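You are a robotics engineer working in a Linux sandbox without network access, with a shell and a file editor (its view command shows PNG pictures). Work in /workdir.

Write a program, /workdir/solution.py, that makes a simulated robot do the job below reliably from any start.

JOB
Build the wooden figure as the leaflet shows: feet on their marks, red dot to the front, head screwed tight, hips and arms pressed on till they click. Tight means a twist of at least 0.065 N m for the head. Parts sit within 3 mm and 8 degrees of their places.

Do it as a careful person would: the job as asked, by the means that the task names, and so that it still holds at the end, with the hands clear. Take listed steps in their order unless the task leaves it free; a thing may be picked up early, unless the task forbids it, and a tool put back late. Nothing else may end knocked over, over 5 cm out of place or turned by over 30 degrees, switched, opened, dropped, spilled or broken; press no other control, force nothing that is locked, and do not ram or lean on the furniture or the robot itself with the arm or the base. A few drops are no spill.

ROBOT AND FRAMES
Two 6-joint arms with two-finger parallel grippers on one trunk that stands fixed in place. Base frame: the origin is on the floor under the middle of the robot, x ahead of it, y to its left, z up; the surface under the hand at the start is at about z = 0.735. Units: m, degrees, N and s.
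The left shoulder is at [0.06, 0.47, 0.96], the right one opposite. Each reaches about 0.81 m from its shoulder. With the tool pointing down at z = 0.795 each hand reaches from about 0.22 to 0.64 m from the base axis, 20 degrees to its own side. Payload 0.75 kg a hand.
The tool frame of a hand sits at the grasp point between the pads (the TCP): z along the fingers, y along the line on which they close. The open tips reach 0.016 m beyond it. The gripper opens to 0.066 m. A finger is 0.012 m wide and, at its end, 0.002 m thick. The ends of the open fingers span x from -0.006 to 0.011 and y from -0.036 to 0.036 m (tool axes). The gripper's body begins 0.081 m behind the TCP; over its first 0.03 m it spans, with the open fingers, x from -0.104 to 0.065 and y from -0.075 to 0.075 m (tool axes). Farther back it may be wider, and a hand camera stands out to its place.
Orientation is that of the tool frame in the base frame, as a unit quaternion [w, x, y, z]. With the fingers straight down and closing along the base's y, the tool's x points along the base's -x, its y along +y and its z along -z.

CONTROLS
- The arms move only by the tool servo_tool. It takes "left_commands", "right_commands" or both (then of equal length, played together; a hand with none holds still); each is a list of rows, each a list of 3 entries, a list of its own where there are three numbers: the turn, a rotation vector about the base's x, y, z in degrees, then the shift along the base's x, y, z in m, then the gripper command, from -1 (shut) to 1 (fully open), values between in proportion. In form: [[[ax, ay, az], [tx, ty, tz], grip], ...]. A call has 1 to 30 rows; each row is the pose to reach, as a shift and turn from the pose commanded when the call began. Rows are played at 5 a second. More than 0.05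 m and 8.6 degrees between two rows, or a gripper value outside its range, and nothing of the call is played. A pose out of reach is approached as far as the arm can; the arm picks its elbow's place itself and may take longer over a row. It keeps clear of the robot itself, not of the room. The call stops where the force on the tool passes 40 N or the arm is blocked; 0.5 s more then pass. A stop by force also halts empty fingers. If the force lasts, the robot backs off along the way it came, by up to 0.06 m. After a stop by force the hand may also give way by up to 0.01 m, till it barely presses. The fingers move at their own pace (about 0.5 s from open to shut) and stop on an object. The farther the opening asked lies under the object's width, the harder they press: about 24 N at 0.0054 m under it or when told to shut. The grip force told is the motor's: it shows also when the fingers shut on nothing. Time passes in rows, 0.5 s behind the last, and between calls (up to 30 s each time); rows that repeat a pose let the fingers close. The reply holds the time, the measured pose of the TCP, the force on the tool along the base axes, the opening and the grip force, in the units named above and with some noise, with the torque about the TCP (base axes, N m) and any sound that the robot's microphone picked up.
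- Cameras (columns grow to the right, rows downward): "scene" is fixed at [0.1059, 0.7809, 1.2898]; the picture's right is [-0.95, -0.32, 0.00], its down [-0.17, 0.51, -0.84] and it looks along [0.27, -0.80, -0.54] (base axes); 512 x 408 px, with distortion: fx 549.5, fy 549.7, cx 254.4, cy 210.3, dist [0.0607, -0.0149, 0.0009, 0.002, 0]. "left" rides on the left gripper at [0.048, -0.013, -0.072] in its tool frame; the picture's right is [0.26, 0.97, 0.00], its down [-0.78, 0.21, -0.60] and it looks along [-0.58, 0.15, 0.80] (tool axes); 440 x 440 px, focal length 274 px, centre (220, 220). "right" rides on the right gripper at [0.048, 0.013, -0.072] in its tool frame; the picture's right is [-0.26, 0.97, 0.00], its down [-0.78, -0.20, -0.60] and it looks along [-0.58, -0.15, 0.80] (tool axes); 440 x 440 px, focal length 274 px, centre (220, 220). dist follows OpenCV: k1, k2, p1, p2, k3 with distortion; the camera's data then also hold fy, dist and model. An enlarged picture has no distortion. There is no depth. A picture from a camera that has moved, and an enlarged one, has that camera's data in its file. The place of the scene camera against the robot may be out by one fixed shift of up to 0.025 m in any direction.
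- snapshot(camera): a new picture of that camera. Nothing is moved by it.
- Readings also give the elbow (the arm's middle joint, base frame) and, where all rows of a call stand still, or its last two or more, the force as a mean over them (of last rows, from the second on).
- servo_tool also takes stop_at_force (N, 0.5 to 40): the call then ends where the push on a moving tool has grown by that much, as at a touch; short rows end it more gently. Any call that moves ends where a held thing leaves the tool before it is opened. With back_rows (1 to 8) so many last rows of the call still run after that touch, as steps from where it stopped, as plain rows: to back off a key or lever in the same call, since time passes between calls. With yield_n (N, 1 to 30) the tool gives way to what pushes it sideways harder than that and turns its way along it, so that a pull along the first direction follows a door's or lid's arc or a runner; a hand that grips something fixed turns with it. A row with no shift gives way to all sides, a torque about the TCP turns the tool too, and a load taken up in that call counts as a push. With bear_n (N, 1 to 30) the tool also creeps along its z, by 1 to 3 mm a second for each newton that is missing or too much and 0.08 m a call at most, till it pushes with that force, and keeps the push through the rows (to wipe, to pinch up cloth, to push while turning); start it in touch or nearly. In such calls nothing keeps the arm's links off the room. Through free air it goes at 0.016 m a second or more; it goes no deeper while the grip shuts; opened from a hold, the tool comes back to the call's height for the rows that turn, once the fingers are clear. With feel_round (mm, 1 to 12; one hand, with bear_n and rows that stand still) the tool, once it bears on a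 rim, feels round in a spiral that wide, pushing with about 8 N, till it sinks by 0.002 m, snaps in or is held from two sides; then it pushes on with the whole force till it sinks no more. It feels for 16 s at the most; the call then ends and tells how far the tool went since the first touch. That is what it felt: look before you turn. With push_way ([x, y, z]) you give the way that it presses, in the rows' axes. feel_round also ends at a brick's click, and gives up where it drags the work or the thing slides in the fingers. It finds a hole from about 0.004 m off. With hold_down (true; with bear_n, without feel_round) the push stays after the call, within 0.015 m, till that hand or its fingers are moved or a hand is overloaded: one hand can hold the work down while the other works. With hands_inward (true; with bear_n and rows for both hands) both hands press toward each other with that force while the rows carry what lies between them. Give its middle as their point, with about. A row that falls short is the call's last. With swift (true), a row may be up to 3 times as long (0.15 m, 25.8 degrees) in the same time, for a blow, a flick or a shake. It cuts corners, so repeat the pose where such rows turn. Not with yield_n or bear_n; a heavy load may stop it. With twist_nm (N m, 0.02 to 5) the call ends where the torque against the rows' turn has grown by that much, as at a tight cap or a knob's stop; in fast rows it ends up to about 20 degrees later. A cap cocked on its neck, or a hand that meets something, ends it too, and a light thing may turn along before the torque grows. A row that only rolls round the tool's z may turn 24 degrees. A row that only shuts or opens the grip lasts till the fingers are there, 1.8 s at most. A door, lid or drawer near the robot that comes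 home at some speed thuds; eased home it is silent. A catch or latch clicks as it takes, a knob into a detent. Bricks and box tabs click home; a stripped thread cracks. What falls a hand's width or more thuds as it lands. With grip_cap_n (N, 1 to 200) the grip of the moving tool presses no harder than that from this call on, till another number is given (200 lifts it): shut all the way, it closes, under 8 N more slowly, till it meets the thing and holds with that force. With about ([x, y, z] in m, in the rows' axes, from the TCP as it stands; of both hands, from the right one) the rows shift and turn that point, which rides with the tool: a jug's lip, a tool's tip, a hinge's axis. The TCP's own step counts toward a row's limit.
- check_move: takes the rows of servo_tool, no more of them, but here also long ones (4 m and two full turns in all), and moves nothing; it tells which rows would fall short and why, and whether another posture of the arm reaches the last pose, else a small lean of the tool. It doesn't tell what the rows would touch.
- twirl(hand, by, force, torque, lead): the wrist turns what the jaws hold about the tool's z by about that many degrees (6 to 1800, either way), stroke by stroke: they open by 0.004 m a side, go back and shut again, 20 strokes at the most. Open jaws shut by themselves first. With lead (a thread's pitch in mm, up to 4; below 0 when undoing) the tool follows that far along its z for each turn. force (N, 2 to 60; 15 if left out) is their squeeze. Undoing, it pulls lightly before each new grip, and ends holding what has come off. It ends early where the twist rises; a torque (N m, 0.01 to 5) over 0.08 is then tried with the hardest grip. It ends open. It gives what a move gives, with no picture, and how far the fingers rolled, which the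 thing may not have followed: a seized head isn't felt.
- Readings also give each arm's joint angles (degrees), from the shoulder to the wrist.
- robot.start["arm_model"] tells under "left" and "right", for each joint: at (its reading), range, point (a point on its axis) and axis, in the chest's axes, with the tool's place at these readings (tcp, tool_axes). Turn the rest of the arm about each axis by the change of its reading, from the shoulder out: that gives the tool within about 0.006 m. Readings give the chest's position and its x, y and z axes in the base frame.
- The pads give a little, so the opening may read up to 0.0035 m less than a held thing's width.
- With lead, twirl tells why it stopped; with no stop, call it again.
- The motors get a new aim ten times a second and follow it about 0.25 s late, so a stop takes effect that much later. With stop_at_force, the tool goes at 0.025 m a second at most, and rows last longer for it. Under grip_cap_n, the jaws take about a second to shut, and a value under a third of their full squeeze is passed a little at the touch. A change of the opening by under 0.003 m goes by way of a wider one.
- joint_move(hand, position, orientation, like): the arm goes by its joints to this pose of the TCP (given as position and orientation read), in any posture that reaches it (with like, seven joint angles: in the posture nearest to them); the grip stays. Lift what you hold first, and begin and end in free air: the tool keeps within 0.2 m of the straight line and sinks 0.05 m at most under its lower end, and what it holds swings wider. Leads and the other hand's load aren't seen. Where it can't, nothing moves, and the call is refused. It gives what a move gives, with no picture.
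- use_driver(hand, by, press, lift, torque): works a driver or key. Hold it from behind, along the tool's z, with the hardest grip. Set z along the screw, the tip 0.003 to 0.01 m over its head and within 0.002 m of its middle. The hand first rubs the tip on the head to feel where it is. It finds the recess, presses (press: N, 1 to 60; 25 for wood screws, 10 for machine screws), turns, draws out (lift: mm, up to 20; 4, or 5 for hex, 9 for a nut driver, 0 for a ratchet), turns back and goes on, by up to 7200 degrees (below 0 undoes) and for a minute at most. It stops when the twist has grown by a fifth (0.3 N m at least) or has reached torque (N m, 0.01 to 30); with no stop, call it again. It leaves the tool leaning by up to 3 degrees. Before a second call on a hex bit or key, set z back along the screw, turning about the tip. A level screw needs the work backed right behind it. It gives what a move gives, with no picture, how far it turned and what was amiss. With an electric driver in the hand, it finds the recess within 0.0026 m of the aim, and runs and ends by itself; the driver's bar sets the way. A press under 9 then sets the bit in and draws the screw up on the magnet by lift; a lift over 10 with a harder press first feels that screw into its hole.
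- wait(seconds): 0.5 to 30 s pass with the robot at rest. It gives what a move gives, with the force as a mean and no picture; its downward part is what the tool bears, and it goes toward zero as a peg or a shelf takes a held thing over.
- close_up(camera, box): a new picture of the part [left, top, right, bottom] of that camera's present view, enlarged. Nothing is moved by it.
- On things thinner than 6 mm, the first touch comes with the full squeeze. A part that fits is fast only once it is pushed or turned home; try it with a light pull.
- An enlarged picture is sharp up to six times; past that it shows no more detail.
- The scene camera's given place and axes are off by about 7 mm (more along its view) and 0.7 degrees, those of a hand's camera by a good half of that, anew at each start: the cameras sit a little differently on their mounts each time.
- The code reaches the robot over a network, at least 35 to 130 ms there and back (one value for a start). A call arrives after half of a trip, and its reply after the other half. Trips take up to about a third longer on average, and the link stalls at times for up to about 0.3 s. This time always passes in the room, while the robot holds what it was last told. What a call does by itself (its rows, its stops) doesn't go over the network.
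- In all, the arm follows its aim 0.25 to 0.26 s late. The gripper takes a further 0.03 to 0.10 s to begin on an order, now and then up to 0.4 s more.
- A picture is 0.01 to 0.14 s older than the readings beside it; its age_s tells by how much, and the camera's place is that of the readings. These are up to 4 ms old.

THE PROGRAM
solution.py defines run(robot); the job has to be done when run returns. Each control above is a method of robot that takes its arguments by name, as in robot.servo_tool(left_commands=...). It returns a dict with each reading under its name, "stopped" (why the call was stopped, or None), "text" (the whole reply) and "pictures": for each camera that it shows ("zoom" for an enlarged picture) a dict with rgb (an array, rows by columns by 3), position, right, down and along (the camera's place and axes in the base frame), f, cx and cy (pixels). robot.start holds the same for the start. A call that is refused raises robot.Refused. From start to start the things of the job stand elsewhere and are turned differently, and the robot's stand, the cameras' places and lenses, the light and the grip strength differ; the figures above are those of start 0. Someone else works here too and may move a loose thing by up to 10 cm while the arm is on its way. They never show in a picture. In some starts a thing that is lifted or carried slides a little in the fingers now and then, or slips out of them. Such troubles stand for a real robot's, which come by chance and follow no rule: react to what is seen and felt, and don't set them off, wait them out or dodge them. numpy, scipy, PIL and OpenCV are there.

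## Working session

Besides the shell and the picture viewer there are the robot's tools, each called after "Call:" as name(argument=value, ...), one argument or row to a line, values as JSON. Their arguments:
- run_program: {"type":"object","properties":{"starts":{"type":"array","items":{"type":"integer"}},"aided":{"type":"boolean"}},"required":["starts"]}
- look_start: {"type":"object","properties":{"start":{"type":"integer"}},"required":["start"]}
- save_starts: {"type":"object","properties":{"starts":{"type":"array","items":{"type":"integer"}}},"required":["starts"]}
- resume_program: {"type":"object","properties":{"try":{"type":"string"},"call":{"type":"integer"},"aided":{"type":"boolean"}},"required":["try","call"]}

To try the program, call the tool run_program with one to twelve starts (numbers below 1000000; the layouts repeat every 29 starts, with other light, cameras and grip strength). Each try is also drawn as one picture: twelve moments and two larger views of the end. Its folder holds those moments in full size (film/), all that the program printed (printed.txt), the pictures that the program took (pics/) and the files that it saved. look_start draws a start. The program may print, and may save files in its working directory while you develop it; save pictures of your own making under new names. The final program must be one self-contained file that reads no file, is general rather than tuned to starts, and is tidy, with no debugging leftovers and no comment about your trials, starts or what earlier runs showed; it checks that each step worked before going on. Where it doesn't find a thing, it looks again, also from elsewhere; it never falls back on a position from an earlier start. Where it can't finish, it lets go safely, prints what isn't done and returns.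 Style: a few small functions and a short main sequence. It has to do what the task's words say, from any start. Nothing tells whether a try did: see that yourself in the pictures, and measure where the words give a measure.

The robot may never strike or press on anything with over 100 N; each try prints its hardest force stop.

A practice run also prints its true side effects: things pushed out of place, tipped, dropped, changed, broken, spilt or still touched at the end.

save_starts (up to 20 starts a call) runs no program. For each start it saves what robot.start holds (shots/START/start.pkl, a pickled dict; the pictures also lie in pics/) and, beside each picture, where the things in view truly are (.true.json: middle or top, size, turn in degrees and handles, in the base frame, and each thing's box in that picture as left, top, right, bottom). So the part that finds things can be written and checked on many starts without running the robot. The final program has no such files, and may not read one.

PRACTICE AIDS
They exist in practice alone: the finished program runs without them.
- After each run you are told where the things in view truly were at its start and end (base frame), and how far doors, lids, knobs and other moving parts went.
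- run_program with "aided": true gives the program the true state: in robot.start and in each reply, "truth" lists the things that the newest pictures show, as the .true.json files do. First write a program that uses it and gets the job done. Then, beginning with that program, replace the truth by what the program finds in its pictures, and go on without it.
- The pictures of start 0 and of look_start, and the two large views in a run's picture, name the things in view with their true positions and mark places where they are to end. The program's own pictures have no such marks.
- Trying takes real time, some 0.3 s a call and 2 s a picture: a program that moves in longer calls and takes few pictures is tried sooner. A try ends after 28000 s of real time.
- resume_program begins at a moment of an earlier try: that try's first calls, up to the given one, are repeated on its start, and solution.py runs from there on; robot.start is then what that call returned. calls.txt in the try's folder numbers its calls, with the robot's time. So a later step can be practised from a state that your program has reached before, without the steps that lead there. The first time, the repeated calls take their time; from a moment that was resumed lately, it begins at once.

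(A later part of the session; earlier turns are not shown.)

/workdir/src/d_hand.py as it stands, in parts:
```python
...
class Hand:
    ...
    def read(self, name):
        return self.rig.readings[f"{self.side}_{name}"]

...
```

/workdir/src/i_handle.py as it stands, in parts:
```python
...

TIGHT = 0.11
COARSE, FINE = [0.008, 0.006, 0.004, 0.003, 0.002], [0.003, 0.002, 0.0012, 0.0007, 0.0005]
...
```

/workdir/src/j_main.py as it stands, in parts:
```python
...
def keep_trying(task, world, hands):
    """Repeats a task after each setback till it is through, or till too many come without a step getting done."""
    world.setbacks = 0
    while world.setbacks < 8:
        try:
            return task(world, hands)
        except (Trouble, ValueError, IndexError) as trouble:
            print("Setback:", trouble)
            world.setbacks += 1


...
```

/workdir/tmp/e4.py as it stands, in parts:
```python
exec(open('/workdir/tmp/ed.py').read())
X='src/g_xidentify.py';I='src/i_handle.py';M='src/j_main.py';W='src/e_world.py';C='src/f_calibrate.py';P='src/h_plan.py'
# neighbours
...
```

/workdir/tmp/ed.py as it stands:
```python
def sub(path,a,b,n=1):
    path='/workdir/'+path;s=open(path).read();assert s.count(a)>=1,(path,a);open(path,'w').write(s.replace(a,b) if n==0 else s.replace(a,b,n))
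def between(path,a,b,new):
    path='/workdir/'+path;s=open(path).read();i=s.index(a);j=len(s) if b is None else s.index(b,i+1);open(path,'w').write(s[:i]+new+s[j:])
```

```bash
cd /workdir; python3 - <<'E'
exec(open('tmp/ed.py').read())
sub('src/i_handle.py','TIGHT = 0.11','TIGHT = 0.125')
sub('src/j_main.py','except (Trouble, ValueError, IndexError) as trouble','except (Trouble, ValueError, IndexError, cv2.error) as trouble')
E
cat src/c_vision.py src/e_world.py
```

```text
# ---------------------------------------------------------------- fitting shapes to pictures

TABLE_TINT = np.array([-0.52, 0.005])


def tints(rgb):
    """Warmth and greenness of colours, both independent of the brightness."""
    r, g, b = np.moveaxis(np.log(rgb + 6.0), -1, 0)
    return np.stack([r - b, g - (r + b) / 2], -1)


def soft(x):
    return np.clip(0.5 + x, 0, 1)


def colour_classes(rgb, cast):
    """How much each colour looks like each material, from 0 to 1."""
    warmth, green = np.moveaxis(tints(rgb) - cast, -1, 0)
    light = rgb.max(-1)
    glare, burnt = np.clip((light - 130) / 90, 0, 1), np.clip((light - 240) / 12, 0, 1)
    warm = soft((warmth - 0.2 + 0.2 * glare + 0.15 * burnt) / 0.15) * soft((light - 18) / 12)
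    red, cloth = soft((-0.1 - green) / 0.05), soft((green - 0.1 * warmth - 0.15 - 0.03 * burnt) / 0.04)
    yellow = soft((green - 0.022 - 0.025 * abs(warmth) - 0.03 * burnt) / 0.025)
    brown = np.maximum(warm, soft((warmth + 0.08) / 0.1) * soft((light - 70) / 30)) * (1 - yellow) * (1 - red) * (1 - burnt)
    blue = soft((-0.36 - warmth) / 0.12) * soft((light - 24) / 15)
    return {"warm": np.maximum(warm * (1 - burnt * (1 - yellow)), brown), "wood": warm * yellow * (1 - cloth), "brown": brown,
            "red": warm * red, "cloth": warm * cloth, "paper": (1 - warm * yellow) * (1 - brown) * (1 - blue) * soft((light - 130) / 40),
            "shade": soft((warmth + 0.17) / 0.2) * soft((green - 0.02) / 0.05),
            "blue": blue, "black": soft((70 - light) / 40)}


def colour_cast(rgb):
    """How far the table's blue, the bluest thing in a wide picture, is off in it."""
    tint = tints(cv2.GaussianBlur(rgb.astype(np.float32), (0, 0), 1.5))[rgb.max(-1) > 0.5 * np.percentile(rgb, 90)]
    return np.median(tint[tint[:, 0] < np.percentile(tint[:, 0], 6) + 0.12], 0) - TABLE_TINT


class View:
    """A picture with its lens, its camera's pose and colour cast, and the grippers as they stood."""

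    def __init__(self, picture, camera, cast, fingers, other_hand):
        self.rgb = np.ascontiguousarray(picture["rgb"])
        self.f, self.centre = picture["f"], np.array([picture["cx"], picture["cy"]]) - 0.5
        self.size = np.array(self.rgb.shape[1::-1])
        self.camera, self.cast, self.fingers, self.other_hand = camera, cast, fingers, other_hand

    def pixels(self, points):
        return self.project(apply(inv(self.camera), points))

    def bodies(self, things, camera=None):
        """The (shape, pose) of the things and then of the grippers, in the camera's frame."""
        seen = inv(self.camera if camera is None else camera)
        return [(shape, seen @ T) for shape, T in things + self.other_hand] + self.fingers

    def project(self, X):
        return X[..., :2] / np.maximum(X[..., 2:], 0.004) * self.f + self.centre

    def ray(self, uv):
        return unit(np.append((uv - self.centre) / self.f, np.ones(np.shape(uv)[:-1] + (1,)), -1))

    def shows(self, uv, border=2):
        return ((uv > border) & (uv < self.size - 1 - border)).all(-1)

    @cached_property
    def masked(self):
        """The pixels that the grippers or the robot's stand cover."""
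        rays = self.ray(np.dstack(np.meshgrid(*map(np.arange, self.size)))) @ self.camera[:3, :3].T
        mask = np.uint8(behind_stand(self.camera[:3, 3], rays))
        for shape, T in self.bodies([]):
            for X in (apply(T, lump.points) for lump in shape):
                if X[:, 2].max() > 0.01 and (X[:, 2].min() > 0 or norm(X, axis=1).min() < 0.08):
                    paint(mask, self.project(X))
        return cv2.dilate(mask, np.ones((5, 5), np.uint8)) > 0

    def classes(self, *names):
        """Layers that tell how much each pixel looks like each of these materials."""
        look = colour_classes(cv2.GaussianBlur(self.rgb.astype(np.float32), (0, 0), 0.7), self.cast.astype(np.float32))
        return np.stack([look[name] * ~self.masked for name in names], -1)

    @cached_property
    def layers(self):
        return (100 * self.classes("wood", "blue", "brown", "paper", "cloth")).astype(np.uint8)

    @cached_property
    def woodenness(self):
        """From 100 where a pixel shows wood, or shade close to it, to -100 where it shows something else."""
        layers = self.classes("wood", "blue", "brown", "paper", "cloth")
        near = cv2.dilate(layers[..., 0], np.ones((int(0.07 * self.f) | 1,) * 2, np.uint8)) * ~self.masked
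        shade = near * np.maximum(1 - layers.sum(2), 0)
        return np.clip(layers @ [100, -100, -100, -70, -70] + 70 * shade, -100, 100).astype(np.int8)

    def sees(self, point):
        uv = self.pixels(point)
        return self.shows(uv, 0.03 * self.f) and not self.masked[int(uv[1]), int(uv[0])]


def behind_stand(eye, rays):
    """Which rays from an eye above the robot's stand meet its top."""
    ahead, above = STAND[0] - eye[..., 0], eye[..., 2] - STAND[1]
    return (ahead > 0) & (rays[..., 2] < 0) & (rays[..., 0] * above < -rays[..., 2] * ahead)


def sample(image, uv, border=cv2.BORDER_CONSTANT):
    return cv2.remap(image, uv.astype(np.float32), None, cv2.INTER_LINEAR, borderMode=border)


def paint(image, uv, value=1):
    """Fills the convex hull of the points."""
    cv2.fillConvexPoly(image, cv2.convexHull(np.rint(np.clip(uv, -9000, 9000) * 8).astype(np.int32)), value, shift=3)


def outline(view, lump, T, spacing):
    """Points of a lump that lie on its outline in the picture, with the outward normals there."""
    uv = view.project(apply(T, lump.points))
    first = cv2.convexHull(uv.astype(np.float32), returnPoints=False)[:, 0]
    second = np.roll(first, -1)
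    side = uv[second] - uv[first]
    length = norm(side, axis=1) + 1e-9
    run = np.cumsum(length)
    at = np.arange(spacing / 2, run[-1], max(spacing, run[-1] / 400))
    k = np.searchsorted(run, at)
    back = ((run[k] - at) / length[k])[:, None]
    return lump.points[first[k]] * back + lump.points[second[k]] * (1 - back), unit(side[k, ::-1] * [1, -1])


def hidden(X, lump, T):
    """Which points (camera frame) lie behind a lump at the pose T."""
    normals = lump.planes[:, :3] @ T[:3, :3].T
    start, rate = lump.planes[:, 3] - normals @ T[:3, 3] - 0.0004, X @ normals.T
    t = -start / np.where(abs(rate) < 1e-9, 1e-9, rate)
    enter, leave = np.where(rate < 0, t, 0).max(1), np.where(rate > 0, t, 9).min(1)
    return (enter < leave) & (enter < 1)


def visible_edges(view, bodies, spacing):
    """Rows of (body, material, point, normal) for the outlines that nothing hides or blends with."""
    cover = {kind: np.zeros(view.size[::-1], np.uint8) for kind in MATERIALS}
    lumps = []
    for index, (shape, T) in enumerate(bodies):
        for lump in shape:
            X = apply(T, lump.points)
            uv = view.project(X)
            if X[:, 2].max() > 0.01 and (uv.max(0) > 0).all() and (uv.min(0) < view.size).all():
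                paint(cover[lump.kind], uv)
                lumps.append((index, lump, T, uv.min(0) - 3, uv.max(0) + 3))
    rows = [np.zeros((0, 7))]
    for index, lump, T, _, _ in lumps:
        if lump.traced:
            points, normals = outline(view, lump, T, spacing)
            X = apply(T, points)
            uv = view.project(X)
            keep = view.shows(uv, 4)
            keep &= ~behind_stand(view.camera[:3, 3], X @ view.camera[:3, :3].T) | (lump.kind == "black")
            x, y = np.clip(np.rint(uv + 3 * normals), 0, view.size - 1).astype(int).T
            for kind in MATERIALS[lump.kind]:
                keep &= cover[kind][y, x] == 0
            for _, other, To, low, high in lumps:
                if other.kind == "black" != lump.kind or (other.kind, lump.kind) == ("wood", "metal"):
                    near = keep & ((uv > low) & (uv < high)).all(1)
                    if near.any():
                        keep[near] = ~hidden(X[near], other, To)
            label = np.tile([index, list(MATERIALS).index(lump.kind)], (keep.sum(), 1))
            rows.append(np.c_[label, points[keep], normals[keep]])
    return np.vstack(rows)


def find_edges(view, uv, normals, kinds, reach):
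    """Offsets along the normals to the edges that best suit the materials, and how clear these are."""
    step = max(0.5, reach / 14)
    s = np.arange(-17, 18) * step + 0.0
    s = np.r_[s[0] - np.arange(5, 0, -1) * step, s, s[-1] + np.arange(1, 6) * step]
    rgb = sample(view.rgb, uv[:, None] + s[:, None] * normals[:, None], cv2.BORDER_REPLICATE).astype(np.float32)
    rgb = cv2.GaussianBlur(rgb, (7, 1), max(0.6 / step, 0.6), sigmaY=1e-3)
    root = np.sqrt(rgb + 4)
    slope = np.gradient(root, axis=1) / min(step, 1.0)
    contrast, rise = norm(slope, axis=2), slope.sum(2) / 1.7
    hue = norm(np.gradient(tints(rgb + 8) * [7, 22], axis=1), axis=2) / min(step, 1.0) + 0.35 * contrast
    wide = max(1, round(2 / step))
    look = colour_classes(rgb, view.cast)
    inner, outer = (lambda a: np.roll(a, wide, 1)), (lambda a: np.roll(a, -wide, 1))
    wooden = np.maximum(inner(0.2 * look["warm"] + 0.8 * look["wood"]), inner(look["shade"]) * outer(look["blue"]))
    pale = root.min(2)
    score = np.choose(kinds[:, None], [
        hue * wooden * (1 - 0.8 * outer(look["wood"])),
        hue * inner(look["warm"]) * (1 - outer(look["warm"])),
        (0.4 * contrast + 0.25 * hue) * (1 - 0.8 * inner(np.maximum(look["blue"], look["wood"]))),
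        np.maximum(rise, 0) * inner(look["black"]),
        0.5 * (pale - np.maximum(np.roll(pale, 2 * wide, 1), np.roll(pale, -2 * wide, 1))),
    ])
    k = (score * np.exp(-0.5 * (s / reach) ** 2) * (abs(s) <= 1.22 * reach)).argmax(1)
    sharp = np.choose(kinds[:, None], [contrast + 0.3 * hue] * 3 + [contrast, pale])
    n, k = np.arange(len(k)), np.clip(k, 3, len(s) - 4)
    clear = score[n, k]
    for _ in range(2):
        k = k + np.argmax([sharp[n, k - 1], sharp[n, k], sharp[n, k + 1]], 0) - 1
    a, b, c = sharp[n, k - 1], sharp[n, k], sharp[n, k + 1]
    return s[k] + step * np.clip(0.5 * (a - c) / np.minimum(a - 2 * b + c, -1e-6), -1, 1), soft((clear - 0.3) / 0.3)


Fit = namedtuple("Fit", "x information support")


def fit(views, scene, sigma, reaches, start=None):
    """Finds the parameters x under which the outlines of scene(x) lie on the edges in the pictures.

    scene(x) lists, for each view, its (shape, pose in the camera's frame); sigma is the spread of
    each parameter about 0, and reaches are the search ranges (m) of the successive rounds.
    support[view][body] counts the outline points that found their edge, and all that are in sight.
    """
    sigma = np.asarray(sigma, float)
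    x = np.zeros(len(sigma)) if start is None else np.array(start, float)
    for reach in reaches:
        now, moved = scene(x), [scene(x + step) for step in np.eye(len(x)) * 1e-6]
        rates, misses, trusts, scales, owners = [], [], [], [], []
        for v, view in enumerate(views):
            rows = visible_edges(view, now[v], 7)
            if not len(rows):
                continue
            body, kinds, normals = rows[:, 0].astype(int), rows[:, 1].astype(int), rows[:, 5:]
            points = np.c_[rows[:, 2:5], np.ones(len(rows))]
            poses = np.array([T for _, T in now[v]])
            X = np.einsum("nij,nj->ni", poses[body], points)[:, :3]
            pixel = np.median(X[:, 2]) / view.f
            pixels = np.clip(reach / pixel, 2.5, 70)
            miss, trust = find_edges(view, view.project(X), normals, kinds, pixels)
            pull = np.c_[normals, -(normals * X[:, :2]).sum(1) / X[:, 2]] * view.f / X[:, 2:]
            change = (np.array([[T for _, T in m[v]] for m in moved]) - poses)[:, :, :3].reshape(len(x), -1, 12) * 1e6
            noise = 1.0 + 0.0003 / pixel
            rates.append(np.einsum("knp,np->nk", change[:, body], (pull[:, :, None] * points[:, None]).reshape(-1, 12))
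                         / noise)
            misses.append(miss / noise)
            trusts.append(trust * np.where(kinds == 2, 0.5, 1))
            scales.append(np.full(len(miss), max(pixels / 4, 0.4 + 0.0001 / pixel) / noise))
            owners.append(np.c_[np.full(len(miss), v), body])
        support = [np.zeros((len(bodies), 2)) for bodies in now]
        if not rates:
            return Fit(x, np.diag(sigma**-2), support)
        J, miss, trust, scale = (np.concatenate(a) for a in (rates, misses, trusts, scales))
        step = np.zeros(len(x))
        for widen in (3, 2, 1.4, 1, 1):
            weight = trust / (1 + ((miss - J @ step) / (scale * widen)) ** 2) ** 2
            information = (J.T * weight) @ J + np.diag(sigma**-2)
            step = np.linalg.solve(information, J.T @ (weight * miss) - x / sigma**2)
        x = x + step
    for (v, body), good in zip(np.vstack(owners), (abs(miss - J @ step) < 0.65) & (trust > 0.2)):
        support[v][body] += good, 1
    return Fit(x, information, support)


# ---------------------------------------------------------------- the table top, and moving clear of it

def gripper_balls():
    """Balls (x, y, z, radius, side of the finger that carries it) which fill a shut gripper, in m."""
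    balls = []
    for z, s in itertools.product((14.5, 11, 6, 0, -8, -18, -30, -45, -60), (1, -1)):
        t = (16 - z) / 42
        r = max(1.5, 1.2 + 7.3 * t)
        balls += [(x, s * (0.7 + 11.7 * t), z, r, s) for x in np.linspace(0.8 * r - 1.3 - 15.5 * t, 8.9 + 9.2 * t - 0.8 * r, 3)]
    balls += [(x, y, -94, 14, 0) for x in (-18, 18) for y in np.linspace(-65, 65, 8)]
    balls += [(0, y, -112, 30, 0) for y in (-48, -20, 20, 48)]
    balls += [(x, 0, -119, 34, 0) for x in (-80, -50)] + [(50, y, -84, 19, 0) for y in (-13, 13)]
    balls += [(0, 0, z, 46, 0) for z in (-130, -165, -200)]
    return np.array(balls) * [0.001, 0.001, 0.001, 0.001, 1]


BALLS = gripper_balls()
BALL_SKIN = unit(ball(1)[::3])


def gripper_centres(tools, openings):
    return apply(tools, BALLS[:, :3] + np.multiply.outer(openings, np.outer(BALLS[:, 4], [0, 0.5, 0])))


def arm_balls(hand, q, opening):
    """Centres and radii of balls that fill the gripper and the forearm at the joint angles q (n x 6)."""
    elbow, wrist, tool = (hand.stand @ T for T in links(hand.side, q + hand.offsets))
    forearm = np.linspace(wrist[:, :3, 3], elbow[:, :3, 3], 6, axis=1)[:, 1:]
    return np.concatenate([gripper_centres(tool, opening), forearm], 1), np.r_[BALLS[:, 3], [0.045] * 5]


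class Thing:
    def __init__(self, name, pose):
        self.name, self.pose, self.shape = name, pose, SHAPES[name]

    @property
    def skin(self):
        return apply(self.pose, skin_of(self.shape))

    @property
    def middle(self):
        points = self.skin
        return (points.min(0) + points.max(0)) / 2


class Room:
    """What a hand has to keep clear of: points of things, the table and the robot's own stand."""

    def __init__(self, points):
        self.tree = cKDTree(np.vstack(points + [[0, 0, 0]]))

    def distance(self, points, limit=0.08, lift=0.0):
        near = np.minimum(self.tree.query(points, distance_upper_bound=limit)[0], limit)
        stand = norm(np.maximum(points[..., ::2] - STAND, 0), axis=-1)
        column = np.hypot(norm(abs(points[..., :2]) - [0.06, 0.47], axis=-1), np.maximum(points[..., 2] - 0.97, 0))
        floor = points[..., 2] - TABLE
        return np.min([near, floor + lift * (floor > 0.0019), stand, column - 0.08], 0)

    def clearance(self, hand, q, opening, load=None, lift=0.0):
        """The least gap at each of the joint angles q; load holds points that ride on the tool."""
        centres, radii = arm_balls(hand, q, opening)
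        small = radii < 0.0125
        gaps = [(self.distance(centres[:, small], 0.04, lift) - radii[small]).min(1),
                (self.distance(centres[:, ~small], 0.078) - radii[~small] - 0.003).min(1)]
        if load is not None:
            gaps.append(self.distance(apply(hand.tool_at(q), load), 0.03).min(1))
        return np.min(gaps, 0)


def arm_skin(hand, q, opening, margin=0.012):
    centres, radii = arm_balls(hand, np.reshape(q, (-1, 6)), opening)
    return thinned((centres[:, :, None] + (radii[:, None, None] + margin) * BALL_SKIN).reshape(-1, 3), 0.008)


# A part, what it goes onto, its place in the figure (mm), and how far it slides down from the tip that it meets.
Step = namedtuple("Step", "name support place slide")
STEPS = [Step("shin", "base", (13, 0, 0), 123.5), Step("shin", "base", (-13, 0, 0), 123.5),
         Step("thigh", "base", (13, 0, 56), 67.5), Step("thigh", "base", (-13, 0, 56), 67.5),
         Step("hips", "base", (0, 0, 112), 11.5), Step("waist", "hips", (0, 0, 140), 75),
         Step("chest", "hips", (0, 0, 154), 61), Step("neck", "hips", (0, 0, 196), 19), Step("head", "hips", (0, 0, 207), 8),
         Step("hanging arm", "chest", (36, 0, 188), 9.6), Step("waving arm", "chest", (-36, 0, 188), 9.6)]
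SLIDING, CLICKING = ("thigh", "waist", "neck"), ("hips", "hanging arm", "waving arm")
ROUND = (*SLIDING, "head")
SLACK = np.array([0.006, 0.006, 0.035, 0.0004, 0.0004, 0.0004, 0.008, 0.008, 0.06, 0.0003, 0.0003, 0.0004])


def frames_of(base, slack):
    """The figure's frame as the base, the hips and the chest carry it, given the slack of the last two."""
    hips = base @ shift(0, 0, 0.118) @ twist(slack[:6]) @ shift(0, 0, -0.118)
    return {"base": base, "hips": hips, "chest": hips @ shift(0, 0, 0.175) @ twist(slack[6:]) @ shift(0, 0, -0.175)}


def ceiling():
    """Points above all that may be on the table, with the leaflet at its back."""
    x, y = grid(np.arange(0.2, 0.8, 0.012), np.arange(-0.4, 0.6, 0.012))
    return np.c_[x, y, np.clip(0.88 + 1.6 * (x - 0.5) + 0.9 * np.maximum(-0.2 - y, 0), 0.88, 1.02)]


class World:
    """The base's pose, the steps that are done on it, the loose parts, and points of everything else."""

    def __init__(self):
        self.base, self.slack, self.done, self.loose = None, np.zeros(12), [], []
        self.fixed, self.ground, self.handled = ceiling(), None, None
        self.clicks = self.setbacks = self.reopened = 0

    @property
    def todo(self):
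        return [step for step in STEPS if step not in self.done]

    def bodies(self, base, slack):
        """The (shape, pose) of the base and the parts on it; the neck has too much play to be traced."""
        frames = frames_of(base, slack)
        return [(SHAPES["base"], base)] + [
            ((BACKGROUND if step.name == "neck" else SHAPES)[step.name],
             frames.get(step.name, frames[step.support]) @ shift(*np.array(step.place) / 1000)) for step in self.done]

    @property
    def figure(self):
        if self.base is None:
            return []
        names = ["base"] + [step.name for step in self.done]
        return [Thing(name, pose) for name, (_, pose) in zip(names, self.bodies(self.base, self.slack))]

    def built_shape(self):
        """The lumps of the parts on the base, in the base's frame."""
        return [Lump(apply(pose, lump.points) * 1000, lump.kind, lump.traced)
                for shape, pose in self.bodies(np.eye(4), self.slack)[1:] for lump in shape]

    def seat(self, step):
        """The pose that the step's part is to have: on its support, and square to the base."""
        seat = frames_of(self.base, self.slack)[step.support] @ shift(*np.array(step.place) / 1000)
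        return seat @ spin(2, heading((inv(seat) @ self.base)[:, 0]))

    def tip(self, step):
        return apply(self.seat(step), UP * (step.slide - 8.6 * step.name.endswith("arm")) / 1000)

    def holds(self, name, pose):
        """Whether a part at this pose is on the rod, spine or peg where the next step wants it."""
        step = self.todo[0]
        if self.base is None or name != step.name:
            return False
        offset = apply(inv(self.seat(step)), pose[:3, 3])
        return norm(offset[:2]) < 0.004 and -0.006 < offset[2] < step.slide / 1000 - 0.002

    def finish(self, thing):
        """Notes that a loose part is in its place, which completes the next step."""
        self.loose.remove(thing)
        self.done.append(self.todo[0])
        self.base, self.setbacks = settled(self.base), 0

    def reopen(self, step):
        """Takes a step as not yet done, and gives its part, which now counts as loose."""
        self.done.remove(step)
        self.loose.append(Thing(step.name, self.seat(step)))
        self.reopened += 1
        return self.loose[-1]

    def room(self, without=(), hand=None):
        """The obstacles but for some things; with a hand, its other hand is one of them."""
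        points = [self.fixed] + [thing.skin for thing in self.figure + self.loose if thing not in without]
        return Room(points + ([arm_skin(hand.other, hand.other.q, hand.other.opening)] if hand else []))

    def background(self, without=()):
        return [(BACKGROUND[thing.name], thing.pose) for thing in self.figure + self.loose if thing not in without]


def level(base):
    """The base's pose as it stands flat on the table."""
    return shift(*base[:2, 3], DISC) @ spin(2, heading(base[:, 0]))


def perched(base):
    """Whether the base rests on something else than the table."""
    return base[2, 3] > DISC + 0.0035


def settled(base):
    return base if perched(base) else level(base)


def load_of(thing, hold):
    """Sparse points of a thing in the frame of the tool that holds it."""
    return thinned(apply(hold, skin_of(thing.shape)), 0.007)


def home(hand):
    """A pose high up at the side, from which the camera overlooks the middle of the table."""
    return placed(tool_turn(78 * SIDE[hand.side], -3), [0.28, -0.36 * SIDE[hand.side], 1.08])


def detours(hand, q, straighter):
    """Joint angles of poses above, behind, inside and beside a pose, with the elbow at most so much straighter."""
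    T = hand.tool_at(q)
    inward = unit((shoulder(hand.side) - T[:3, 3]) * [1, 1, 0])
    ways = [height * UP - back * T[:3, 2] + near * inward for height, back, near in [
        (0.05, 0, 0), (0.02, 0.05, 0), (0.11, 0, 0), (0, 0.12, 0), (0.08, 0.04, 0.04), (0.18, 0, 0.03), (0.24, 0, 0.08),
        (0.04, 0, 0.02), (0.09, 0, 0.06)]]
    found, room = hand.solve(placed(T, T[:3, 3] + np.vstack([ways, rings([(0.05, 0.05), (0.15, 0.08)], count=6)])))
    return list(found[(room > 0) & (found[:, 2] > min(q[2], rad(68)) - rad(straighter))])


def route(hand, room, start, goal, opening, load=None):
    """The shortest of a few joint paths that keeps a margin, save near its ends, or None."""
    ends, rest = np.array([start, goal]), hand.solve(home(hand))[0]
    at_ends, places = room.clearance(hand, ends, opening, load), hand.tool_at(ends)[:, :3, 3]
    checked = {}

    def clear(a, b, margin):
        key = a.tobytes() + b.tobytes()
        if key not in checked:
            q = hand.spaced([a, b], 0.014, 5)
            away = norm(hand.tool_at(q)[:, None, :3, 3] - places, axis=2)
            gaps = room.clearance(hand, q, opening, load)
            checked[key] = gaps[gaps <= (np.minimum(at_ends, 0.012) - 0.002 + 0.2 * away).min(1)].min(initial=1)
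        return checked[key] > margin

    for margin, straighter in ((0.02, 4), (0.009, 4), (0.009, 90), (0.003, 4), (0.003, 90)):
        if clear(start, goal, margin):
            return hand.spaced([start, goal], 0.028, 6)
        first, last = ([q] + [d for d in detours(hand, q, straighter) if clear(q, d, margin)] for q in ends)
        choices = [[a, *middle, b] for a in first for b in last for middle in ([], [rest], [(a + b + rest) / 3])]
        choices.sort(key=lambda c: (abs(np.diff([start, *c, goal], axis=0)) * [3, 3, 2, 1, 1, 0.7]).max(1).sum())
        for corners in choices:
            if all(clear(a, b, margin) for a, b in itertools.pairwise(corners)):
                return hand.spaced([start, *corners, goal], 0.028, 6)


def travel(world, hand, goal, within=0.004, has_priority=True):
    """Takes a hand to a pose along a free path; the other hand makes way where it has to."""
    q, reach = hand.solve(goal)
    if reach < -rad(3):
        raise Trouble(f"a place is out of the {hand.side} hand's reach")
    if norm(gap(hand.tool, goal) * [0.05, 0.05, 0.05, 1, 1, 1]) < within:
        return
    load = load_of(hand.held, hand.hold) if hand.held else None
    path = route(hand, world.room([hand.held], hand), hand.q, q, hand.opening, load)
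    if path is None and has_priority and hand.other.grip > -1:
        travel(world, hand.other, home(hand.other), 0.025, has_priority=False)
        path = route(hand, world.room([hand.held], hand), hand.q, q, hand.opening, load)
    if path is None:
        raise Trouble(f"there is no free path for the {hand.side} hand")
    hand.play(path)
    if hand.settle(goal, within) > within + 0.008:
        raise Trouble(f"the {hand.side} hand did not get to its place")


def travel_home(world, hand):
    travel(world, hand, home(hand), 0.025)
```

```bash
cd /workdir; cat src/f_calibrate.py src/g_survey.py
```

```text
# ---------------------------------------------------------------- finding the base and calibrating the arms on it

def plane(low, high, cell, height):
    """The places of a level grid's cells; rows run along x and columns along y."""
    x, y = np.mgrid[low[0]:high[0]:cell, low[1]:high[1]:cell]
    return np.stack([x, y, 0 * x + height], -1)


def best_match(image, places, pattern, yaws):
    """The score and the level pose at which a square pattern agrees best with an image of the places."""
    found = []
    for yaw in yaws:
        turn = cv2.getRotationMatrix2D(((len(pattern) - 1) / 2,) * 2, float(yaw), 1)
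        kernel = cv2.warpAffine(pattern.astype(np.float32), turn, pattern.shape)
        score = cv2.filter2D(image.astype(np.float32), -1, kernel, borderType=cv2.BORDER_CONSTANT)
        found.append((score.max(), placed(spin(2, rad(yaw)), places.reshape(-1, 3)[score.argmax()])))
    return max(found, key=lambda f: f[0])


def disc_candidates(view):
    """Places on the table where the picture shows something like a brown disc, best first."""
    places = plane((0.06, -0.31), (0.78, 0.41), 0.004, DISC - 0.006)
    brown = 0.4 + sample(view.classes("brown")[..., 0] - np.float32(0.4) * ~view.masked, view.pixels(places))
    r = np.hypot(*np.mgrid[-21:22, -21:22]) * 4
    inside, around = r < 54, (r > 70) & (r < 82)
    score = cv2.filter2D(brown, -1, inside / inside.sum() - 0.7 * around / around.sum())
    peaks = (score == cv2.dilate(score, np.ones((21, 21), np.uint8))) & (score > 0.35)
    return places[peaks][np.argsort(-score[peaks])[:4]] + 0.006 * UP


def marks_pose(view, centre):
    """The level pose of the base near the centre that best explains the white marks, up to a half turn."""
    pale = view.rgb.min(2).astype(np.float32)
    lines = cv2.morphologyEx(np.log(pale + 10), cv2.MORPH_TOPHAT, np.ones((9, 9), np.uint8))
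    lines = np.minimum(lines, 0.6) * cv2.blur(view.classes("brown"), (13, 13))
    places, pattern = plane(centre - 0.06, centre + 0.06, 0.001, DISC), np.zeros((71, 71), np.float32)
    marks = skin_of(SHAPES["base"][:2]).reshape(2, -1, 3) - [0, 0.0091, 0]
    cv2.polylines(pattern, np.rint(marks[..., 1::-1] * 1000 + 35).astype(np.int32), True, 1)
    pattern = cv2.GaussianBlur(pattern, (0, 0), 1.0) - cv2.GaussianBlur(pattern, (0, 0), 4.0)
    return best_match(sample(cv2.GaussianBlur(lines, (0, 0), 1.5), view.pixels(places)), places, pattern, range(0, 180, 6))[1]


def sight_base(view, centre, built):
    """The base's pose as one picture shows it, with the information of that fit; None if it is not there."""
    marks, best = marks_pose(view, centre), (0.0, None)
    for turn in (0, np.pi):
        guess = marks @ spin(2, turn) @ shift(0, -0.0091, 0)
        for shape, reaches in ((SHAPES["base"][:4] + untraced(built), [0.005, 0.004, 0.003, 0.002]),
                               (SHAPES["base"] + built, [0.004, 0.003, 0.001, 0.0005])):
            result = fit([view], lambda x: [view.bodies([(shape, nudge(guess, x))])], [0.08] * 3 + [0.01] * 3, reaches)
            guess = nudge(guess, result.x)
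        good, total = result.support[0][0]
        if total > 80 and good / total > max(best[0], 0.6):
            best = good / total, (guess, result.information)
    return best[1]


def find_base(world, hand, expected=None):
    """Searches the hand's present view for the base; gives its pose and the information of the fit."""
    centres = [] if expected is None else [expected]
    for search in range(2):
        for centre in centres:
            sighting = sight_base(hand.look(centre + 0.035 * UP, 0.105), centre, world.built_shape())
            if sighting:
                return sighting
        centres = [] if search else disc_candidates(hand.look())


def confirm_base(world, hand):
    """Makes sure from afar that the base has not been moved; one picture tells its bearing better than its distance."""
    found = find_base(world, hand, world.base[:3, 3])
    if found:
        pose, eye = found[0], (hand.tool @ hand.mount)[:3, 3]
        pose = placed(pose, eye + (pose[:3, 3] - eye) * (world.base[2, 3] - eye[2]) / (pose[2, 3] - eye[2]))
        if norm(gap(world.base, pose)[3:5]) > 0.015 or abs(pose[:3, 0] @ world.base[:3, 1]) > 0.17:
            world.base = settled(pose)
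            raise Trouble("the base has been moved")


def calibrate_camera(hand):
    """Finds how the camera sits on the gripper from the outline of the open fingers."""
    view = hand.look()
    nominal = camera_mount(hand.side)
    result = fit([view], lambda x: [hand.gripper(inv(nudge(nominal, x)), FINGERS)], [0.008] * 3 + [0.005] * 3,
                 [0.01, 0.008, 0.006, 0.004, 0.003, 0.002, 0.001, 0.0005])
    hand.mount = nudge(nominal, result.x)
    return hand.mount, np.linalg.cholesky(result.information).T


Sighting = namedtuple("Sighting", "hand q seen weights epoch")
ERROR_SPREAD = np.r_[rad([1.5, 1.2, 1.0, 3.5, 3.0, 3.5]), [0.002] * 2, 0.0001, [0.002] * 3]


def fit_arms(hands, mounts, sightings):
    """Adjusts joint offsets, stands and camera mounts to the sightings; gives base poses and misfits."""
    epochs = sorted({s.epoch for s in sightings})
    last = {s.epoch: s.hand.tool_at(s.q) @ s.hand.mount @ s.seen for s in sightings}
    flat = {e: level(T) for e, T in last.items()}

    def adopt(x):
        for hand, (mount, _), errors in zip(hands, mounts, x[:36].reshape(2, 18)):
            known = errors[:12] * ERROR_SPREAD
            hand.offsets, hand.mount = known[:6], nudge(mount, errors[12:] * 0.003)
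            hand.stand = nudge(shift(*shoulder(hand.side)), known[6:]) @ shift(*-shoulder(hand.side))
        return {e: nudge(flat[e], np.array([0, 0, *p, 0]) * 0.01) for e, p in zip(epochs, x[36:].reshape(-1, 3))}

    def misfits(bases):
        return np.array([s.weights @ gap(bases[s.epoch], s.hand.tool_at(s.q) @ s.hand.mount @ s.seen) for s in sightings])

    def residuals(x):
        errors = x[:36].reshape(2, 18)
        cameras = [0.7 * weights @ e[12:] * 0.003 for (_, weights), e in zip(mounts, errors)]
        return np.r_[misfits(adopt(x)).ravel(), errors[:, :12].ravel(), np.ravel(cameras)]

    bases = adopt(least_squares(residuals, np.zeros(36 + 3 * len(epochs)), loss="soft_l1", f_scale=2, max_nfev=12).x)
    return bases[epochs[-1]], norm(misfits(bases), axis=1)


def sighting_of(hand, found, epoch):
    pose, information = found
    spread = 2 * inv(information) + np.diag(np.r_[rad([0.2] * 3), [0.0006] * 3] ** 2)
    return Sighting(hand, hand.q, inv(hand.tool @ hand.mount) @ pose, np.linalg.cholesky(inv(spread)).T, epoch)


def varied_views(world, hand, point, count):
    """Poses that see a point with the arm in postures as different as may be, in a handy order."""
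    azimuth, lean, roll, distance, dip = grid(heading(point - shoulder(hand.side)) * 180 / np.pi + np.array([-45, 0, 45]),
                                              (-25, -5, 15, 32), (-65, 0, 65), (0.25, 0.32), (6, 18))
    poses = hand.aimed(point, tool_turn(azimuth, lean, roll), distance, dip)
    q, reach = hand.solve(poses)
    good = (reach > rad(10)) & (world.room([], hand).clearance(hand, q, FULL_OPENING) > 0.025)
    poses, q, chosen = poses[good], q[good] * [2, 2, 2, 1, 1.5, 0.7], []
    while len(chosen) < min(count, len(q)):
        others = q[chosen] if chosen else q.mean(0)[None]
        chosen.append(norm(q[:, None] - others, axis=2).min(1).argmax())
    return poses[sorted(chosen, key=lambda k: q[k, 5])]


def search_base(world, hands):
    """Looks over the table from one place after another till the base is seen."""
    for x, y, hand in [(x, y, hand) for x, y in ((0.4, 0.05), (0.3, 0.0), (0.5, 0.1), (0.4, 0.2), (0.4, -0.1)) for hand in hands]:
        pose = hand.aimed(np.array([x, y, TABLE]), tool_turn(35 * SIDE[hand.side], 5), 0.37, 10.0)
        if hand.solve(pose)[1] > 0:
            travel(world, hand, pose, 0.02)
            found = find_base(world, hand)
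            if found:
                return hand, found
            travel_home(world, hand)
    raise Trouble("the base is nowhere to be seen")


def calibrate(world, hands):
    """Learns each arm's errors by looking at the base from many sides."""
    for hand in hands:
        hand.take_command()
    mounts = [calibrate_camera(hand) for hand in hands]
    first, found = search_base(world, hands)
    sightings = [sighting_of(first, found, 0)]
    base, _ = fit_arms(hands, mounts, sightings)
    for hand in (first, first.other):
        travel_home(world, hand.other)
        for pose in varied_views(world, hand, base[:3, 3] + 0.02 * UP, 7):
            travel(world, hand, pose, 0.02)
            found = find_base(world, hand, base[:3, 3])
            if found:
                sightings.append(sighting_of(hand, found, sightings[-1].epoch))
                base, misfits = fit_arms(hands, mounts, sightings)
                if misfits.max() > 9:
                    sightings[-1] = sightings[-1]._replace(epoch=sightings[-1].epoch + 1)
                    base, misfits = fit_arms(hands, mounts, sightings)
    if min(sum(s.hand is hand for s in sightings) for hand in hands) < 4:
        raise Trouble("the base was seen too seldom to calibrate the arms")
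    world.base = base


# ---------------------------------------------------------------- surveying the table

CELL = 0.003
MAP = plane((0.15, -0.45), (0.9, 0.7), CELL, TABLE)


def covering_views(world, hands, points, count):
    """(hand, pose, points shown from a new side) for views that show the points from as many sides as may be."""
    options, sights = [], []
    for hand in hands:
        azimuth, lean, roll, distance = RANDOM.uniform((-40, -30, -50, 0.22), (130, 30, 50, 0.34), (1500, 4)).T
        poses = hand.aimed(RANDOM.choice(points, 1500), tool_turn(azimuth * SIDE[hand.side], lean, roll), distance, 14.0)
        q, reach = hand.solve(poses)
        poses, q = poses[reach > rad(10)], q[reach > rad(10)]
        poses = poses[world.room().clearance(hand, q, FULL_OPENING) > 0.025]
        eyes, X = (poses @ hand.mount)[:, None, :3, 3] - points, apply(inv(poses @ hand.mount), points)
        u, v = X[..., 0] / X[..., 2], X[..., 1] / X[..., 2]
        shown = (X[..., 2] > 0) & (abs(u) < np.clip(0.36 - 0.25 * v, 0, 0.7) + 0.4 * (v < -0.2)) & (abs(v) < 0.68)
        worth = shown * ~behind_stand(eyes + points, -eyes) * np.minimum(0.35 / norm(X, axis=2), 1) ** 2
        options += [(hand, pose) for pose in poses]
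        sights.append(np.dstack([unit(eyes), worth]).astype(np.float32))
    sights, chosen = np.concatenate(sights), []
    novelty, seen = np.ones(sights.shape[:2]), np.zeros(len(points))
    while len(chosen) < min(count, len(options)) and seen.min() < 4.5:
        k = (sights[..., 3] * novelty / (1 + seen) ** 2).sum(1).argmax()
        new = (sights[k, :, 3] * novelty[k] > 0.3) & (seen < 4.5)
        novelty[:, new] = np.minimum(novelty, norm(sights[..., :3] - sights[k, :, :3], axis=2) / 0.7)[:, new]
        seen += sights[k, :, 3] * new
        chosen.append((*options[k], points[new]))
    return sorted(chosen, key=lambda option: (option[0].side, option[0].solve(option[1])[0][5]))


def visit(world, posts):
    """Takes the hands to their posts one after the other, and yields each hand and its points there."""
    for hand, pose, points in posts:
        travel_home(world, hand.other)
        if hand.opening < FULL_OPENING - 0.003:
            hand.open_to(FULL_OPENING)
        travel(world, hand, pose, 0.02)
        yield hand, points


def votes(views, places):
    """In how many views each place looks like wood, table, board, paper and cloth."""
    return np.moveaxis(sum(sample(view.layers, view.pixels(places)) / np.float32(100) for view in views), -1, 0)


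def rectangle(half, x, y):
    """A pattern in the map's cells that fills the ranges x and y."""
    u, v = np.mgrid[-half:half + 1, -half:half + 1] * CELL
    return soft(np.minimum(u - x[0], x[1] - u) / CELL) * soft(np.minimum(v - y[0], y[1] - v) / CELL)


def under(points):
    """The cells of the map under the convex hull of the points."""
    mask = np.zeros(MAP.shape[:2], np.uint8)
    paint(mask, (points - MAP[0, 0])[:, 1::-1] / CELL)
    return mask > 0


def map_table(world, views):
    """Finds the leaflet, the boards and the cloth, and with them the height of the ground on which parts can be."""
    wood, blue, brown, paper, cloth = votes(views, MAP)
    pattern = rectangle(80, (-0.015, 0.03), (-0.225, 0.225)) - 2 * rectangle(80, (0, 0.03), (-0.21, 0.21))
    leaflet = best_match((blue - paper) / (blue + paper + brown + 1), MAP, pattern, range(-90, 91))[1]
    covered = under(apply(leaflet, LEAFLET.points)) | ndimage.binary_closing(cloth > 0.7 + 4 * (blue + brown) + wood, iterations=5)
    table = ndimage.binary_opening(blue > 1 + paper, iterations=6)
    disc, ground = under(apply(world.base, SHAPES["base"][3].points)), np.full(table.shape, TABLE)
    points, places = [thinned(apply(leaflet, LEAFLET.skin), 0.005)], MAP + (BOARD - TABLE) * UP
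    _, blue, brown, paper, _ = votes(views, places)
    for shape in BOARDS:
        a, b, _ = shape[0].points.max(0)
        pattern = 2 * rectangle(45, (-a, a), (-b, b)) - rectangle(45, (-a - 0.02, a + 0.02), (-b - 0.02, b + 0.02))
        pose = best_match((brown - blue) / (brown + blue + paper + 1) * (ground == TABLE) * ~disc, places, pattern,
                          deg(heading(leaflet[:, 0])) + np.arange(-135, -45, 2))[1]
        ground[under(apply(pose, shape[0].points))] = BOARD
        points.append(apply(pose, skin_of(shape)))
    for places in (MAP[::2, ::2] + height * UP for height in np.arange(0.004, 0.085, 0.007)):
        _, blue, brown, paper, cloth = votes(views, places)
        points.append(places[cloth > 0.7 + 4 * (blue + brown + paper)])
    free = ndimage.binary_erosion(under(MAP[table | disc | (ground > TABLE)]) & ~covered, iterations=2)
    world.fixed, world.ground = np.vstack(points), np.where(free, ground, np.nan)


def wooden_spots(world, views):
    """The places on the ground at which something wooden rests that is not yet known."""
    ground = np.where(under(apply(world.base, SHAPES["base"][3].points)), DISC, np.nan_to_num(world.ground))
    places, found = np.dstack([MAP[..., :2], ground]), np.zeros(ground.shape, bool)
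    known = cKDTree(np.vstack([thing.skin for thing in world.figure[1:] + world.loose] + [[0, 0, 0]]))
    for height in (0.006, 0.022, 0.036):
        wood, blue, brown, paper, cloth = votes(views, places + height * UP)
        wooden = (wood > 1.7 + 2 * blue + brown + 0.5 * (paper + cloth)) & np.isfinite(world.ground)
        wooden[wooden] = known.query(places[wooden] + height * UP)[0] > 0.008 + 0.4 * height
        found |= ndimage.binary_opening(wooden, np.ones((2, 2)))
    labels, count = ndimage.label(ndimage.binary_dilation(found, iterations=2), np.ones((3, 3)))
    spots = []
    for group in (found & (labels == k + 1) for k in range(count)):
        cores, count = ndimage.label(ndimage.binary_erosion(group, iterations=3))
        for cells in [group] + [cores == k + 1 for k in range(count if count > 1 else 0)]:
            if all(norm(places[cells].mean(0) - spot) > 0.008 for spot in spots):
                spots.append(places[cells].mean(0))
    return np.reshape(spots, (-1, 3))
```

```bash
cd /workdir; cat src/g_xidentify.py
```

```text
# ---------------------------------------------------------------- telling which part rests where, and how

REVERSIBLE = ("waist", "neck")
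COMPASS = np.float32(rings([(0, 1)], count=16)[:, :2])


@cache
def key_points(name):
    """The middle of a part's wood, and about it: its outermost points, points all over it, and points on its metal."""
    wood, metal = (np.vstack([lump.skin for lump in SHAPES[name] if lump.kind == kind] + [np.zeros((0, 3))])
                   for kind in ("wood", "metal"))
    groups = thinned(wood[(wood @ ball(1).T).argmax(0)], 0.002), thinned(wood, 0.012), thinned(metal, 0.012)
    return wood.mean(0), *(np.float32(points - wood.mean(0)) for points in groups)


def likeness(images, name, poses):
    """How well a part with its middle at each of the poses explains the wood and the thin things in the pictures."""
    score = 0
    for view, wood, thin, blur in images:
        corners, skin, metal = (view.project(apply(np.float32(inv(view.camera) @ poses), points)) for points in key_points(name)[1:])
        rim = np.take_along_axis(corners, (COMPASS @ np.float32(corners).transpose(0, 2, 1)).argmax(2)[..., None], 1)
        score += (sample(wood, rim - blur * COMPASS) - sample(wood, rim + blur * COMPASS)).mean(1) + 0.5 * sample(wood, skin).mean(1)
        score += sample(thin, metal).mean(1) if metal.size else 0
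    return score


def guesses(views, spot, names):
    """For each kind of part the pose at a spot that looks likeliest, bred from random ones."""
    scales, stages = [view.f / norm(view.camera[:3, 3] - spot) for view in views], []
    thins = [soft(cv2.absdiff(view.rgb, cv2.medianBlur(view.rgb, int(0.016 * scale) | 1)).max(2) / 25 - 0.8) * ~view.masked
             for view, scale in zip(views, scales)]
    for size, keep in ((0.004, 40), (0.003, 30), (0.002, 20), (0.0015, 12), (0.001, 8), (0.001, 1)):
        stages.append((size, keep, [(view, *(cv2.GaussianBlur(np.float32(image), (0, 0), size * scale)
                                             for image in (view.woodenness / 100, thin)), size * scale)
                                    for view, thin, scale in zip(views, thins, scales)]))
    for name in names:
        middle, corners, _, metal = key_points(name)
        tilt = RANDOM.choice([0, 20, 40, 60, 90, 90, 90, 180], 1000)
        roll = RANDOM.integers(0, 12, 1000) * 30
        if name.endswith("arm"):
            tilt[200:], roll[200:] = 90, roll[200:] // 180 * 180
        poses = spin(2, RANDOM.uniform(0, 7, 1000)) @ spin(0, rad(tilt)) @ spin(2, rad(roll))
        lift = np.outer(-apply(poses, corners)[..., 2].min(1), UP)
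        poses = placed(poses, spot + lift + RANDOM.normal(0, [0.004, 0.004, 0], (1000, 3)))
        for size, keep, images in stages:
            best = poses[np.argsort(-likeness(images, name, poses))[:keep]]
            steps = RANDOM.normal(0, [size / 4 / np.vstack([corners, metal]).std()] * 3 + [size / 2] * 3, (240, 6))
            poses = np.array([*best, *map(nudge, itertools.cycle(best), steps)])
        yield Thing(name, best[0] @ shift(*-middle))


def pivoted(thing, turn):
    """The same part, turned about the middle of its wood; the turn is given in its own axes."""
    middle = shift(*key_points(thing.name)[0])
    return Thing(thing.name, thing.pose @ middle @ turn @ inv(middle))


def flipped(thing, axis):
    return pivoted(thing, spin(axis, np.pi))


def explained(views, thing, others=()):
    """The area of wood, less that of other things, which a part covers in the pictures beside some other parts."""
    total = 0.0
    for view in views:
        mask = np.zeros(view.size[::-1], np.uint8)
        for part in (thing, *others):
            for X in (apply(inv(view.camera) @ part.pose, lump.points) for lump in part.shape if lump.kind == "wood"):
                if X[:, 2].min() > 0.01:
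                    paint(mask, view.project(X), int(part is thing))
        total += view.woodenness[mask > 0].sum() * (norm(view.camera[:3, 3] - thing.middle) / view.f) ** 2
    return total


def share(support):
    """The share of an outline that was found in the pictures."""
    good, total = np.sum(support, 0)
    return good / max(total, 25)


def refine(world, views, thing, spread, reaches):
    """Fits a part's pose to pictures, which may each be shifted a little; gives the share of its outline found."""
    centre, around = shift(*thing.middle), world.background([thing])

    def moved(x):
        return nudge(centre, x) @ inv(centre) @ thing.pose

    def scene(x):
        things = [(thing.shape, moved(x))] + around
        return [view.bodies(things, view.camera @ shift(*slip, 0)) for view, slip in zip(views, x[6:].reshape(-1, 2))]

    result = fit(views, scene, np.r_[spread, [0.001 if views[1:] else 1e-6] * 2 * len(views)], reaches)
    thing.pose = moved(result.x)
    return share([support[0] for support in result.support])


def dot_evidence(views, chest):
    """Above 0 where the pictures show the red dot on the chest's front, below 0 where they show that it is not."""
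    patch, seen = apply(chest.pose, box((-0.002, 0, 0.002), (0.0145,), (0.0245, 0.0267, 0.029))), [0.0]
    for view in views:
        if unit(view.camera[:3, 3] - patch[4]) @ chest.pose[:3, 1] > 0.3 and view.sees(patch[4]):
            seen.append(sample(view.classes("red", "wood"), view.pixels(patch[None])).mean((0, 1)) @ [3, -1])
    return sum(seen)


def dot_balance(views, chest):
    return dot_evidence(views, chest) - dot_evidence(views, flipped(chest, 2))


def toe_turn(views, shin, others=()):
    """The turn about its own axis that lays a shin's foot best over the wood in the pictures."""
    return max(rad(np.arange(-180, 180, 5)), key=lambda angle: explained(views, Thing("shin", shin.pose @ spin(2, angle)), others))


def rested(thing, down):
    """The part as it rests on the ground, on the face that bears it best of those that look about that way."""
    middle = key_points(thing.name)[0]
    faces = ConvexHull(np.vstack([lump.points for lump in thing.shape]) - middle).equations
    *normal, depth = faces[np.where(faces[:, :3] @ down > np.cos(rad(15)), faces[:, 3], -1).argmax()]
    axis = np.cross(normal, -thing.pose[2, :3])
    thing = pivoted(thing, twist(np.r_[unit(axis) * np.arctan2(norm(axis), -thing.pose[2, :3] @ normal), 0, 0, 0]))
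    lowest = apply(thing.pose, middle)[2] + depth
    return Thing(thing.name, raised(thing.pose, min((floor - lowest for floor in (TABLE, BOARD, DISC)), key=abs)))


def identify(world, views, spot, names):
    """The part that suits a spot best, and the share of its outline that is found."""
    found, reaches = {}, [0.006, 0.004, 0.003, 0.002, 0.001, 0.0007]

    def trial(thing):
        if max(found.values(), default=0) < 0.68:
            found[thing] = refine(world, views, thing, [0.15] * 3 + [0.004] * 3, reaches)

    for guess in sorted(guesses(views, spot, names), key=lambda thing: -explained(views, thing))[:3]:
        for axis in {"head": [0], "thigh": [0], "hips": [0], "chest": [0, 1]}.get(guess.name, []):
            trial(flipped(guess, axis))
        trial(guess)
    for _ in range(10 * (max(found.values()) > 0.15)):
        thing = max(found, key=found.get)
        trial(pivoted(thing, twist(np.r_[RANDOM.normal(0, 0.011 / np.ptp(thing.skin, axis=0).max(), 3), 0, 0, 0])))
    best = max(found, key=found.get)
    if best.name == "shin":
        best, found = Thing("shin", best.pose @ spin(2, toe_turn(views, best))), {}
        trial(best)
    for down, bonus in [(-best.pose[2, :3], 0.08)] + [(-UP, 0.12)] * (best.name in REVERSIBLE):
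        thing = rested(best, down)
        found[thing] = refine(world, views, thing, [1e-5, 1e-5, 0.1, 0.004, 0.004, 1e-6], reaches[2:]) + bonus
    thing, score = max(found.items(), key=lambda item: item[1])
    score -= 0.12 * (thing.name.endswith("arm") and abs(thing.pose[2, 1]) < 0.8)
    if thing.name == "chest":
        evidence = dot_balance(views, thing)
        return thing if evidence > 0 else flipped(thing, 2), score * (abs(evidence) > 0.6)
    return flipped(thing, 0) if thing.name in REVERSIBLE and thing.pose[2, 2] < 0 else thing, score


def close_views(views, spot):
    """One picture from each of the places that show a spot best."""
    views = sorted((view for view in views if view.sees(spot + 0.01 * UP)), key=lambda view: norm(view.pixels(spot + 0.025 * UP) - view.size / 2))
    return [view for k, view in enumerate(views) if all(norm(view.camera - other.camera) > 0.01 for other in views[:k])][:6]


def missing_parts(world):
    names = [step.name for step in world.todo]
    for thing in world.loose:
        names.remove(thing.name)
    return names


def adopt_parts(world, views, spots):
    """Adds to the loose parts those missing ones that the pictures show at the spots."""
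    names = sorted(set(missing_parts(world)))
    found = []
    for spot in spots:
        shown = close_views(views, spot)
        for attempt in range(3 * (len(shown) > 1)):
            found.append(identify(world, shown, spot, names))
            if not 0.25 < found[-1][1] < 0.72 - 0.06 * attempt:
                break
    for thing, score in sorted(found, key=lambda f: -f[1]):
        apart = all(np.median(cKDTree(other.skin).query(thing.skin)[0]) > 0.006 for other in world.loose)
        if score > (0.38 if thing.name == "chest" else 0.5) and apart and thing.name in missing_parts(world):
            world.loose.append(thing)


def survey(world, hands):
    """Finds the things on the table and every part that is not yet on the figure."""
    wide, close = [], []
    for attempt in range(4):
        if attempt != 1:
            world.fixed = ceiling()
            area = plane((0.2, -0.32), (0.67, 0.43), 0.04, TABLE).reshape(-1, 3)
            wide += [hand.look() for hand, _ in visit(world, covering_views(world, hands, area, 6 if attempt else 11))]
        map_table(world, wide)
        world.loose = [thing for thing in world.loose if attempt or explained(wide, thing) >= 0]
        spots, fixed = wooden_spots(world, wide), world.fixed
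        world.fixed = np.vstack([fixed] + [spots + height * UP for height in np.arange(0, 0.11, 0.01)])
        needed = len(spots) and missing_parts(world)
        for hand, points in visit(world, covering_views(world, hands, spots + 0.025 * UP, 12) if needed else []):
            wide.append(hand.look())
            close += [hand.look(point, 0.06) for point in points]
        adopt_parts(world, close, spots)
        if not missing_parts(world):
            return map_table(world, wide)
    raise Trouble(f"these parts are nowhere to be seen: {', '.join(missing_parts(world))}")


def inspect(world, hands):
    """Finds the figure anew, and the next step's part too if that is already on it."""
    step, sightings, views = world.todo[0], [], []
    untouched = [thing for thing in world.loose if thing is not world.handled and thing.name != step.name]
    world.fixed, world.loose = ceiling(), untouched
    afar = next(filter(None, (find_base(world, hand, world.base[:3, 3]) for hand in hands)), None)
    world.base = settled((afar or search_base(world, hands)[1])[0])
    world.loose = untouched + [Thing(step.name, world.seat(step))]
    points = np.array([world.base[:3, 3], world.loose[-1].middle])
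    for hand, _ in visit(world, covering_views(world, hands, points, 5)):
        sightings += [found[0] for found in [find_base(world, hand, points[0])] if found]
        views.append(hand.look(points[1], 0.075))
    if sightings:
        world.base = settled(min(sightings, key=lambda a: sum(norm(a - b) for b in sightings)))
    world.loose, seated = untouched, Thing(step.name, world.seat(step))
    angles = [toe_turn(views, seated, world.figure + untouched)] if step.name == "shin" else [0]
    turns = spin(2, rad([0, 90, 180, 270]) if step.name == "chest" else angles)
    found = {thing: refine(world, views, thing, [0.01, 0.01, 0.2, 0.001, 0.001, 0.004], [0.005, 0.003, 0.002, 0.001, 0.0007])
             for height in (0.002, 0.041)[:1 + (step.name == "chest")]
             for thing in (Thing(step.name, raised(seated.pose @ turn, height)) for turn in turns)}
    thing = max(found, key=lambda thing: found[thing] + 0.05 * (step.name == "chest") * dot_balance(views, thing))
    if found[thing] > 0.4 and explained(views, thing) > 0:
        world.loose.append(thing)
        if step.name in SLIDING and norm(gap(world.seat(step), thing.pose)[3:]) < 0.003:
            world.finish(thing)
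```

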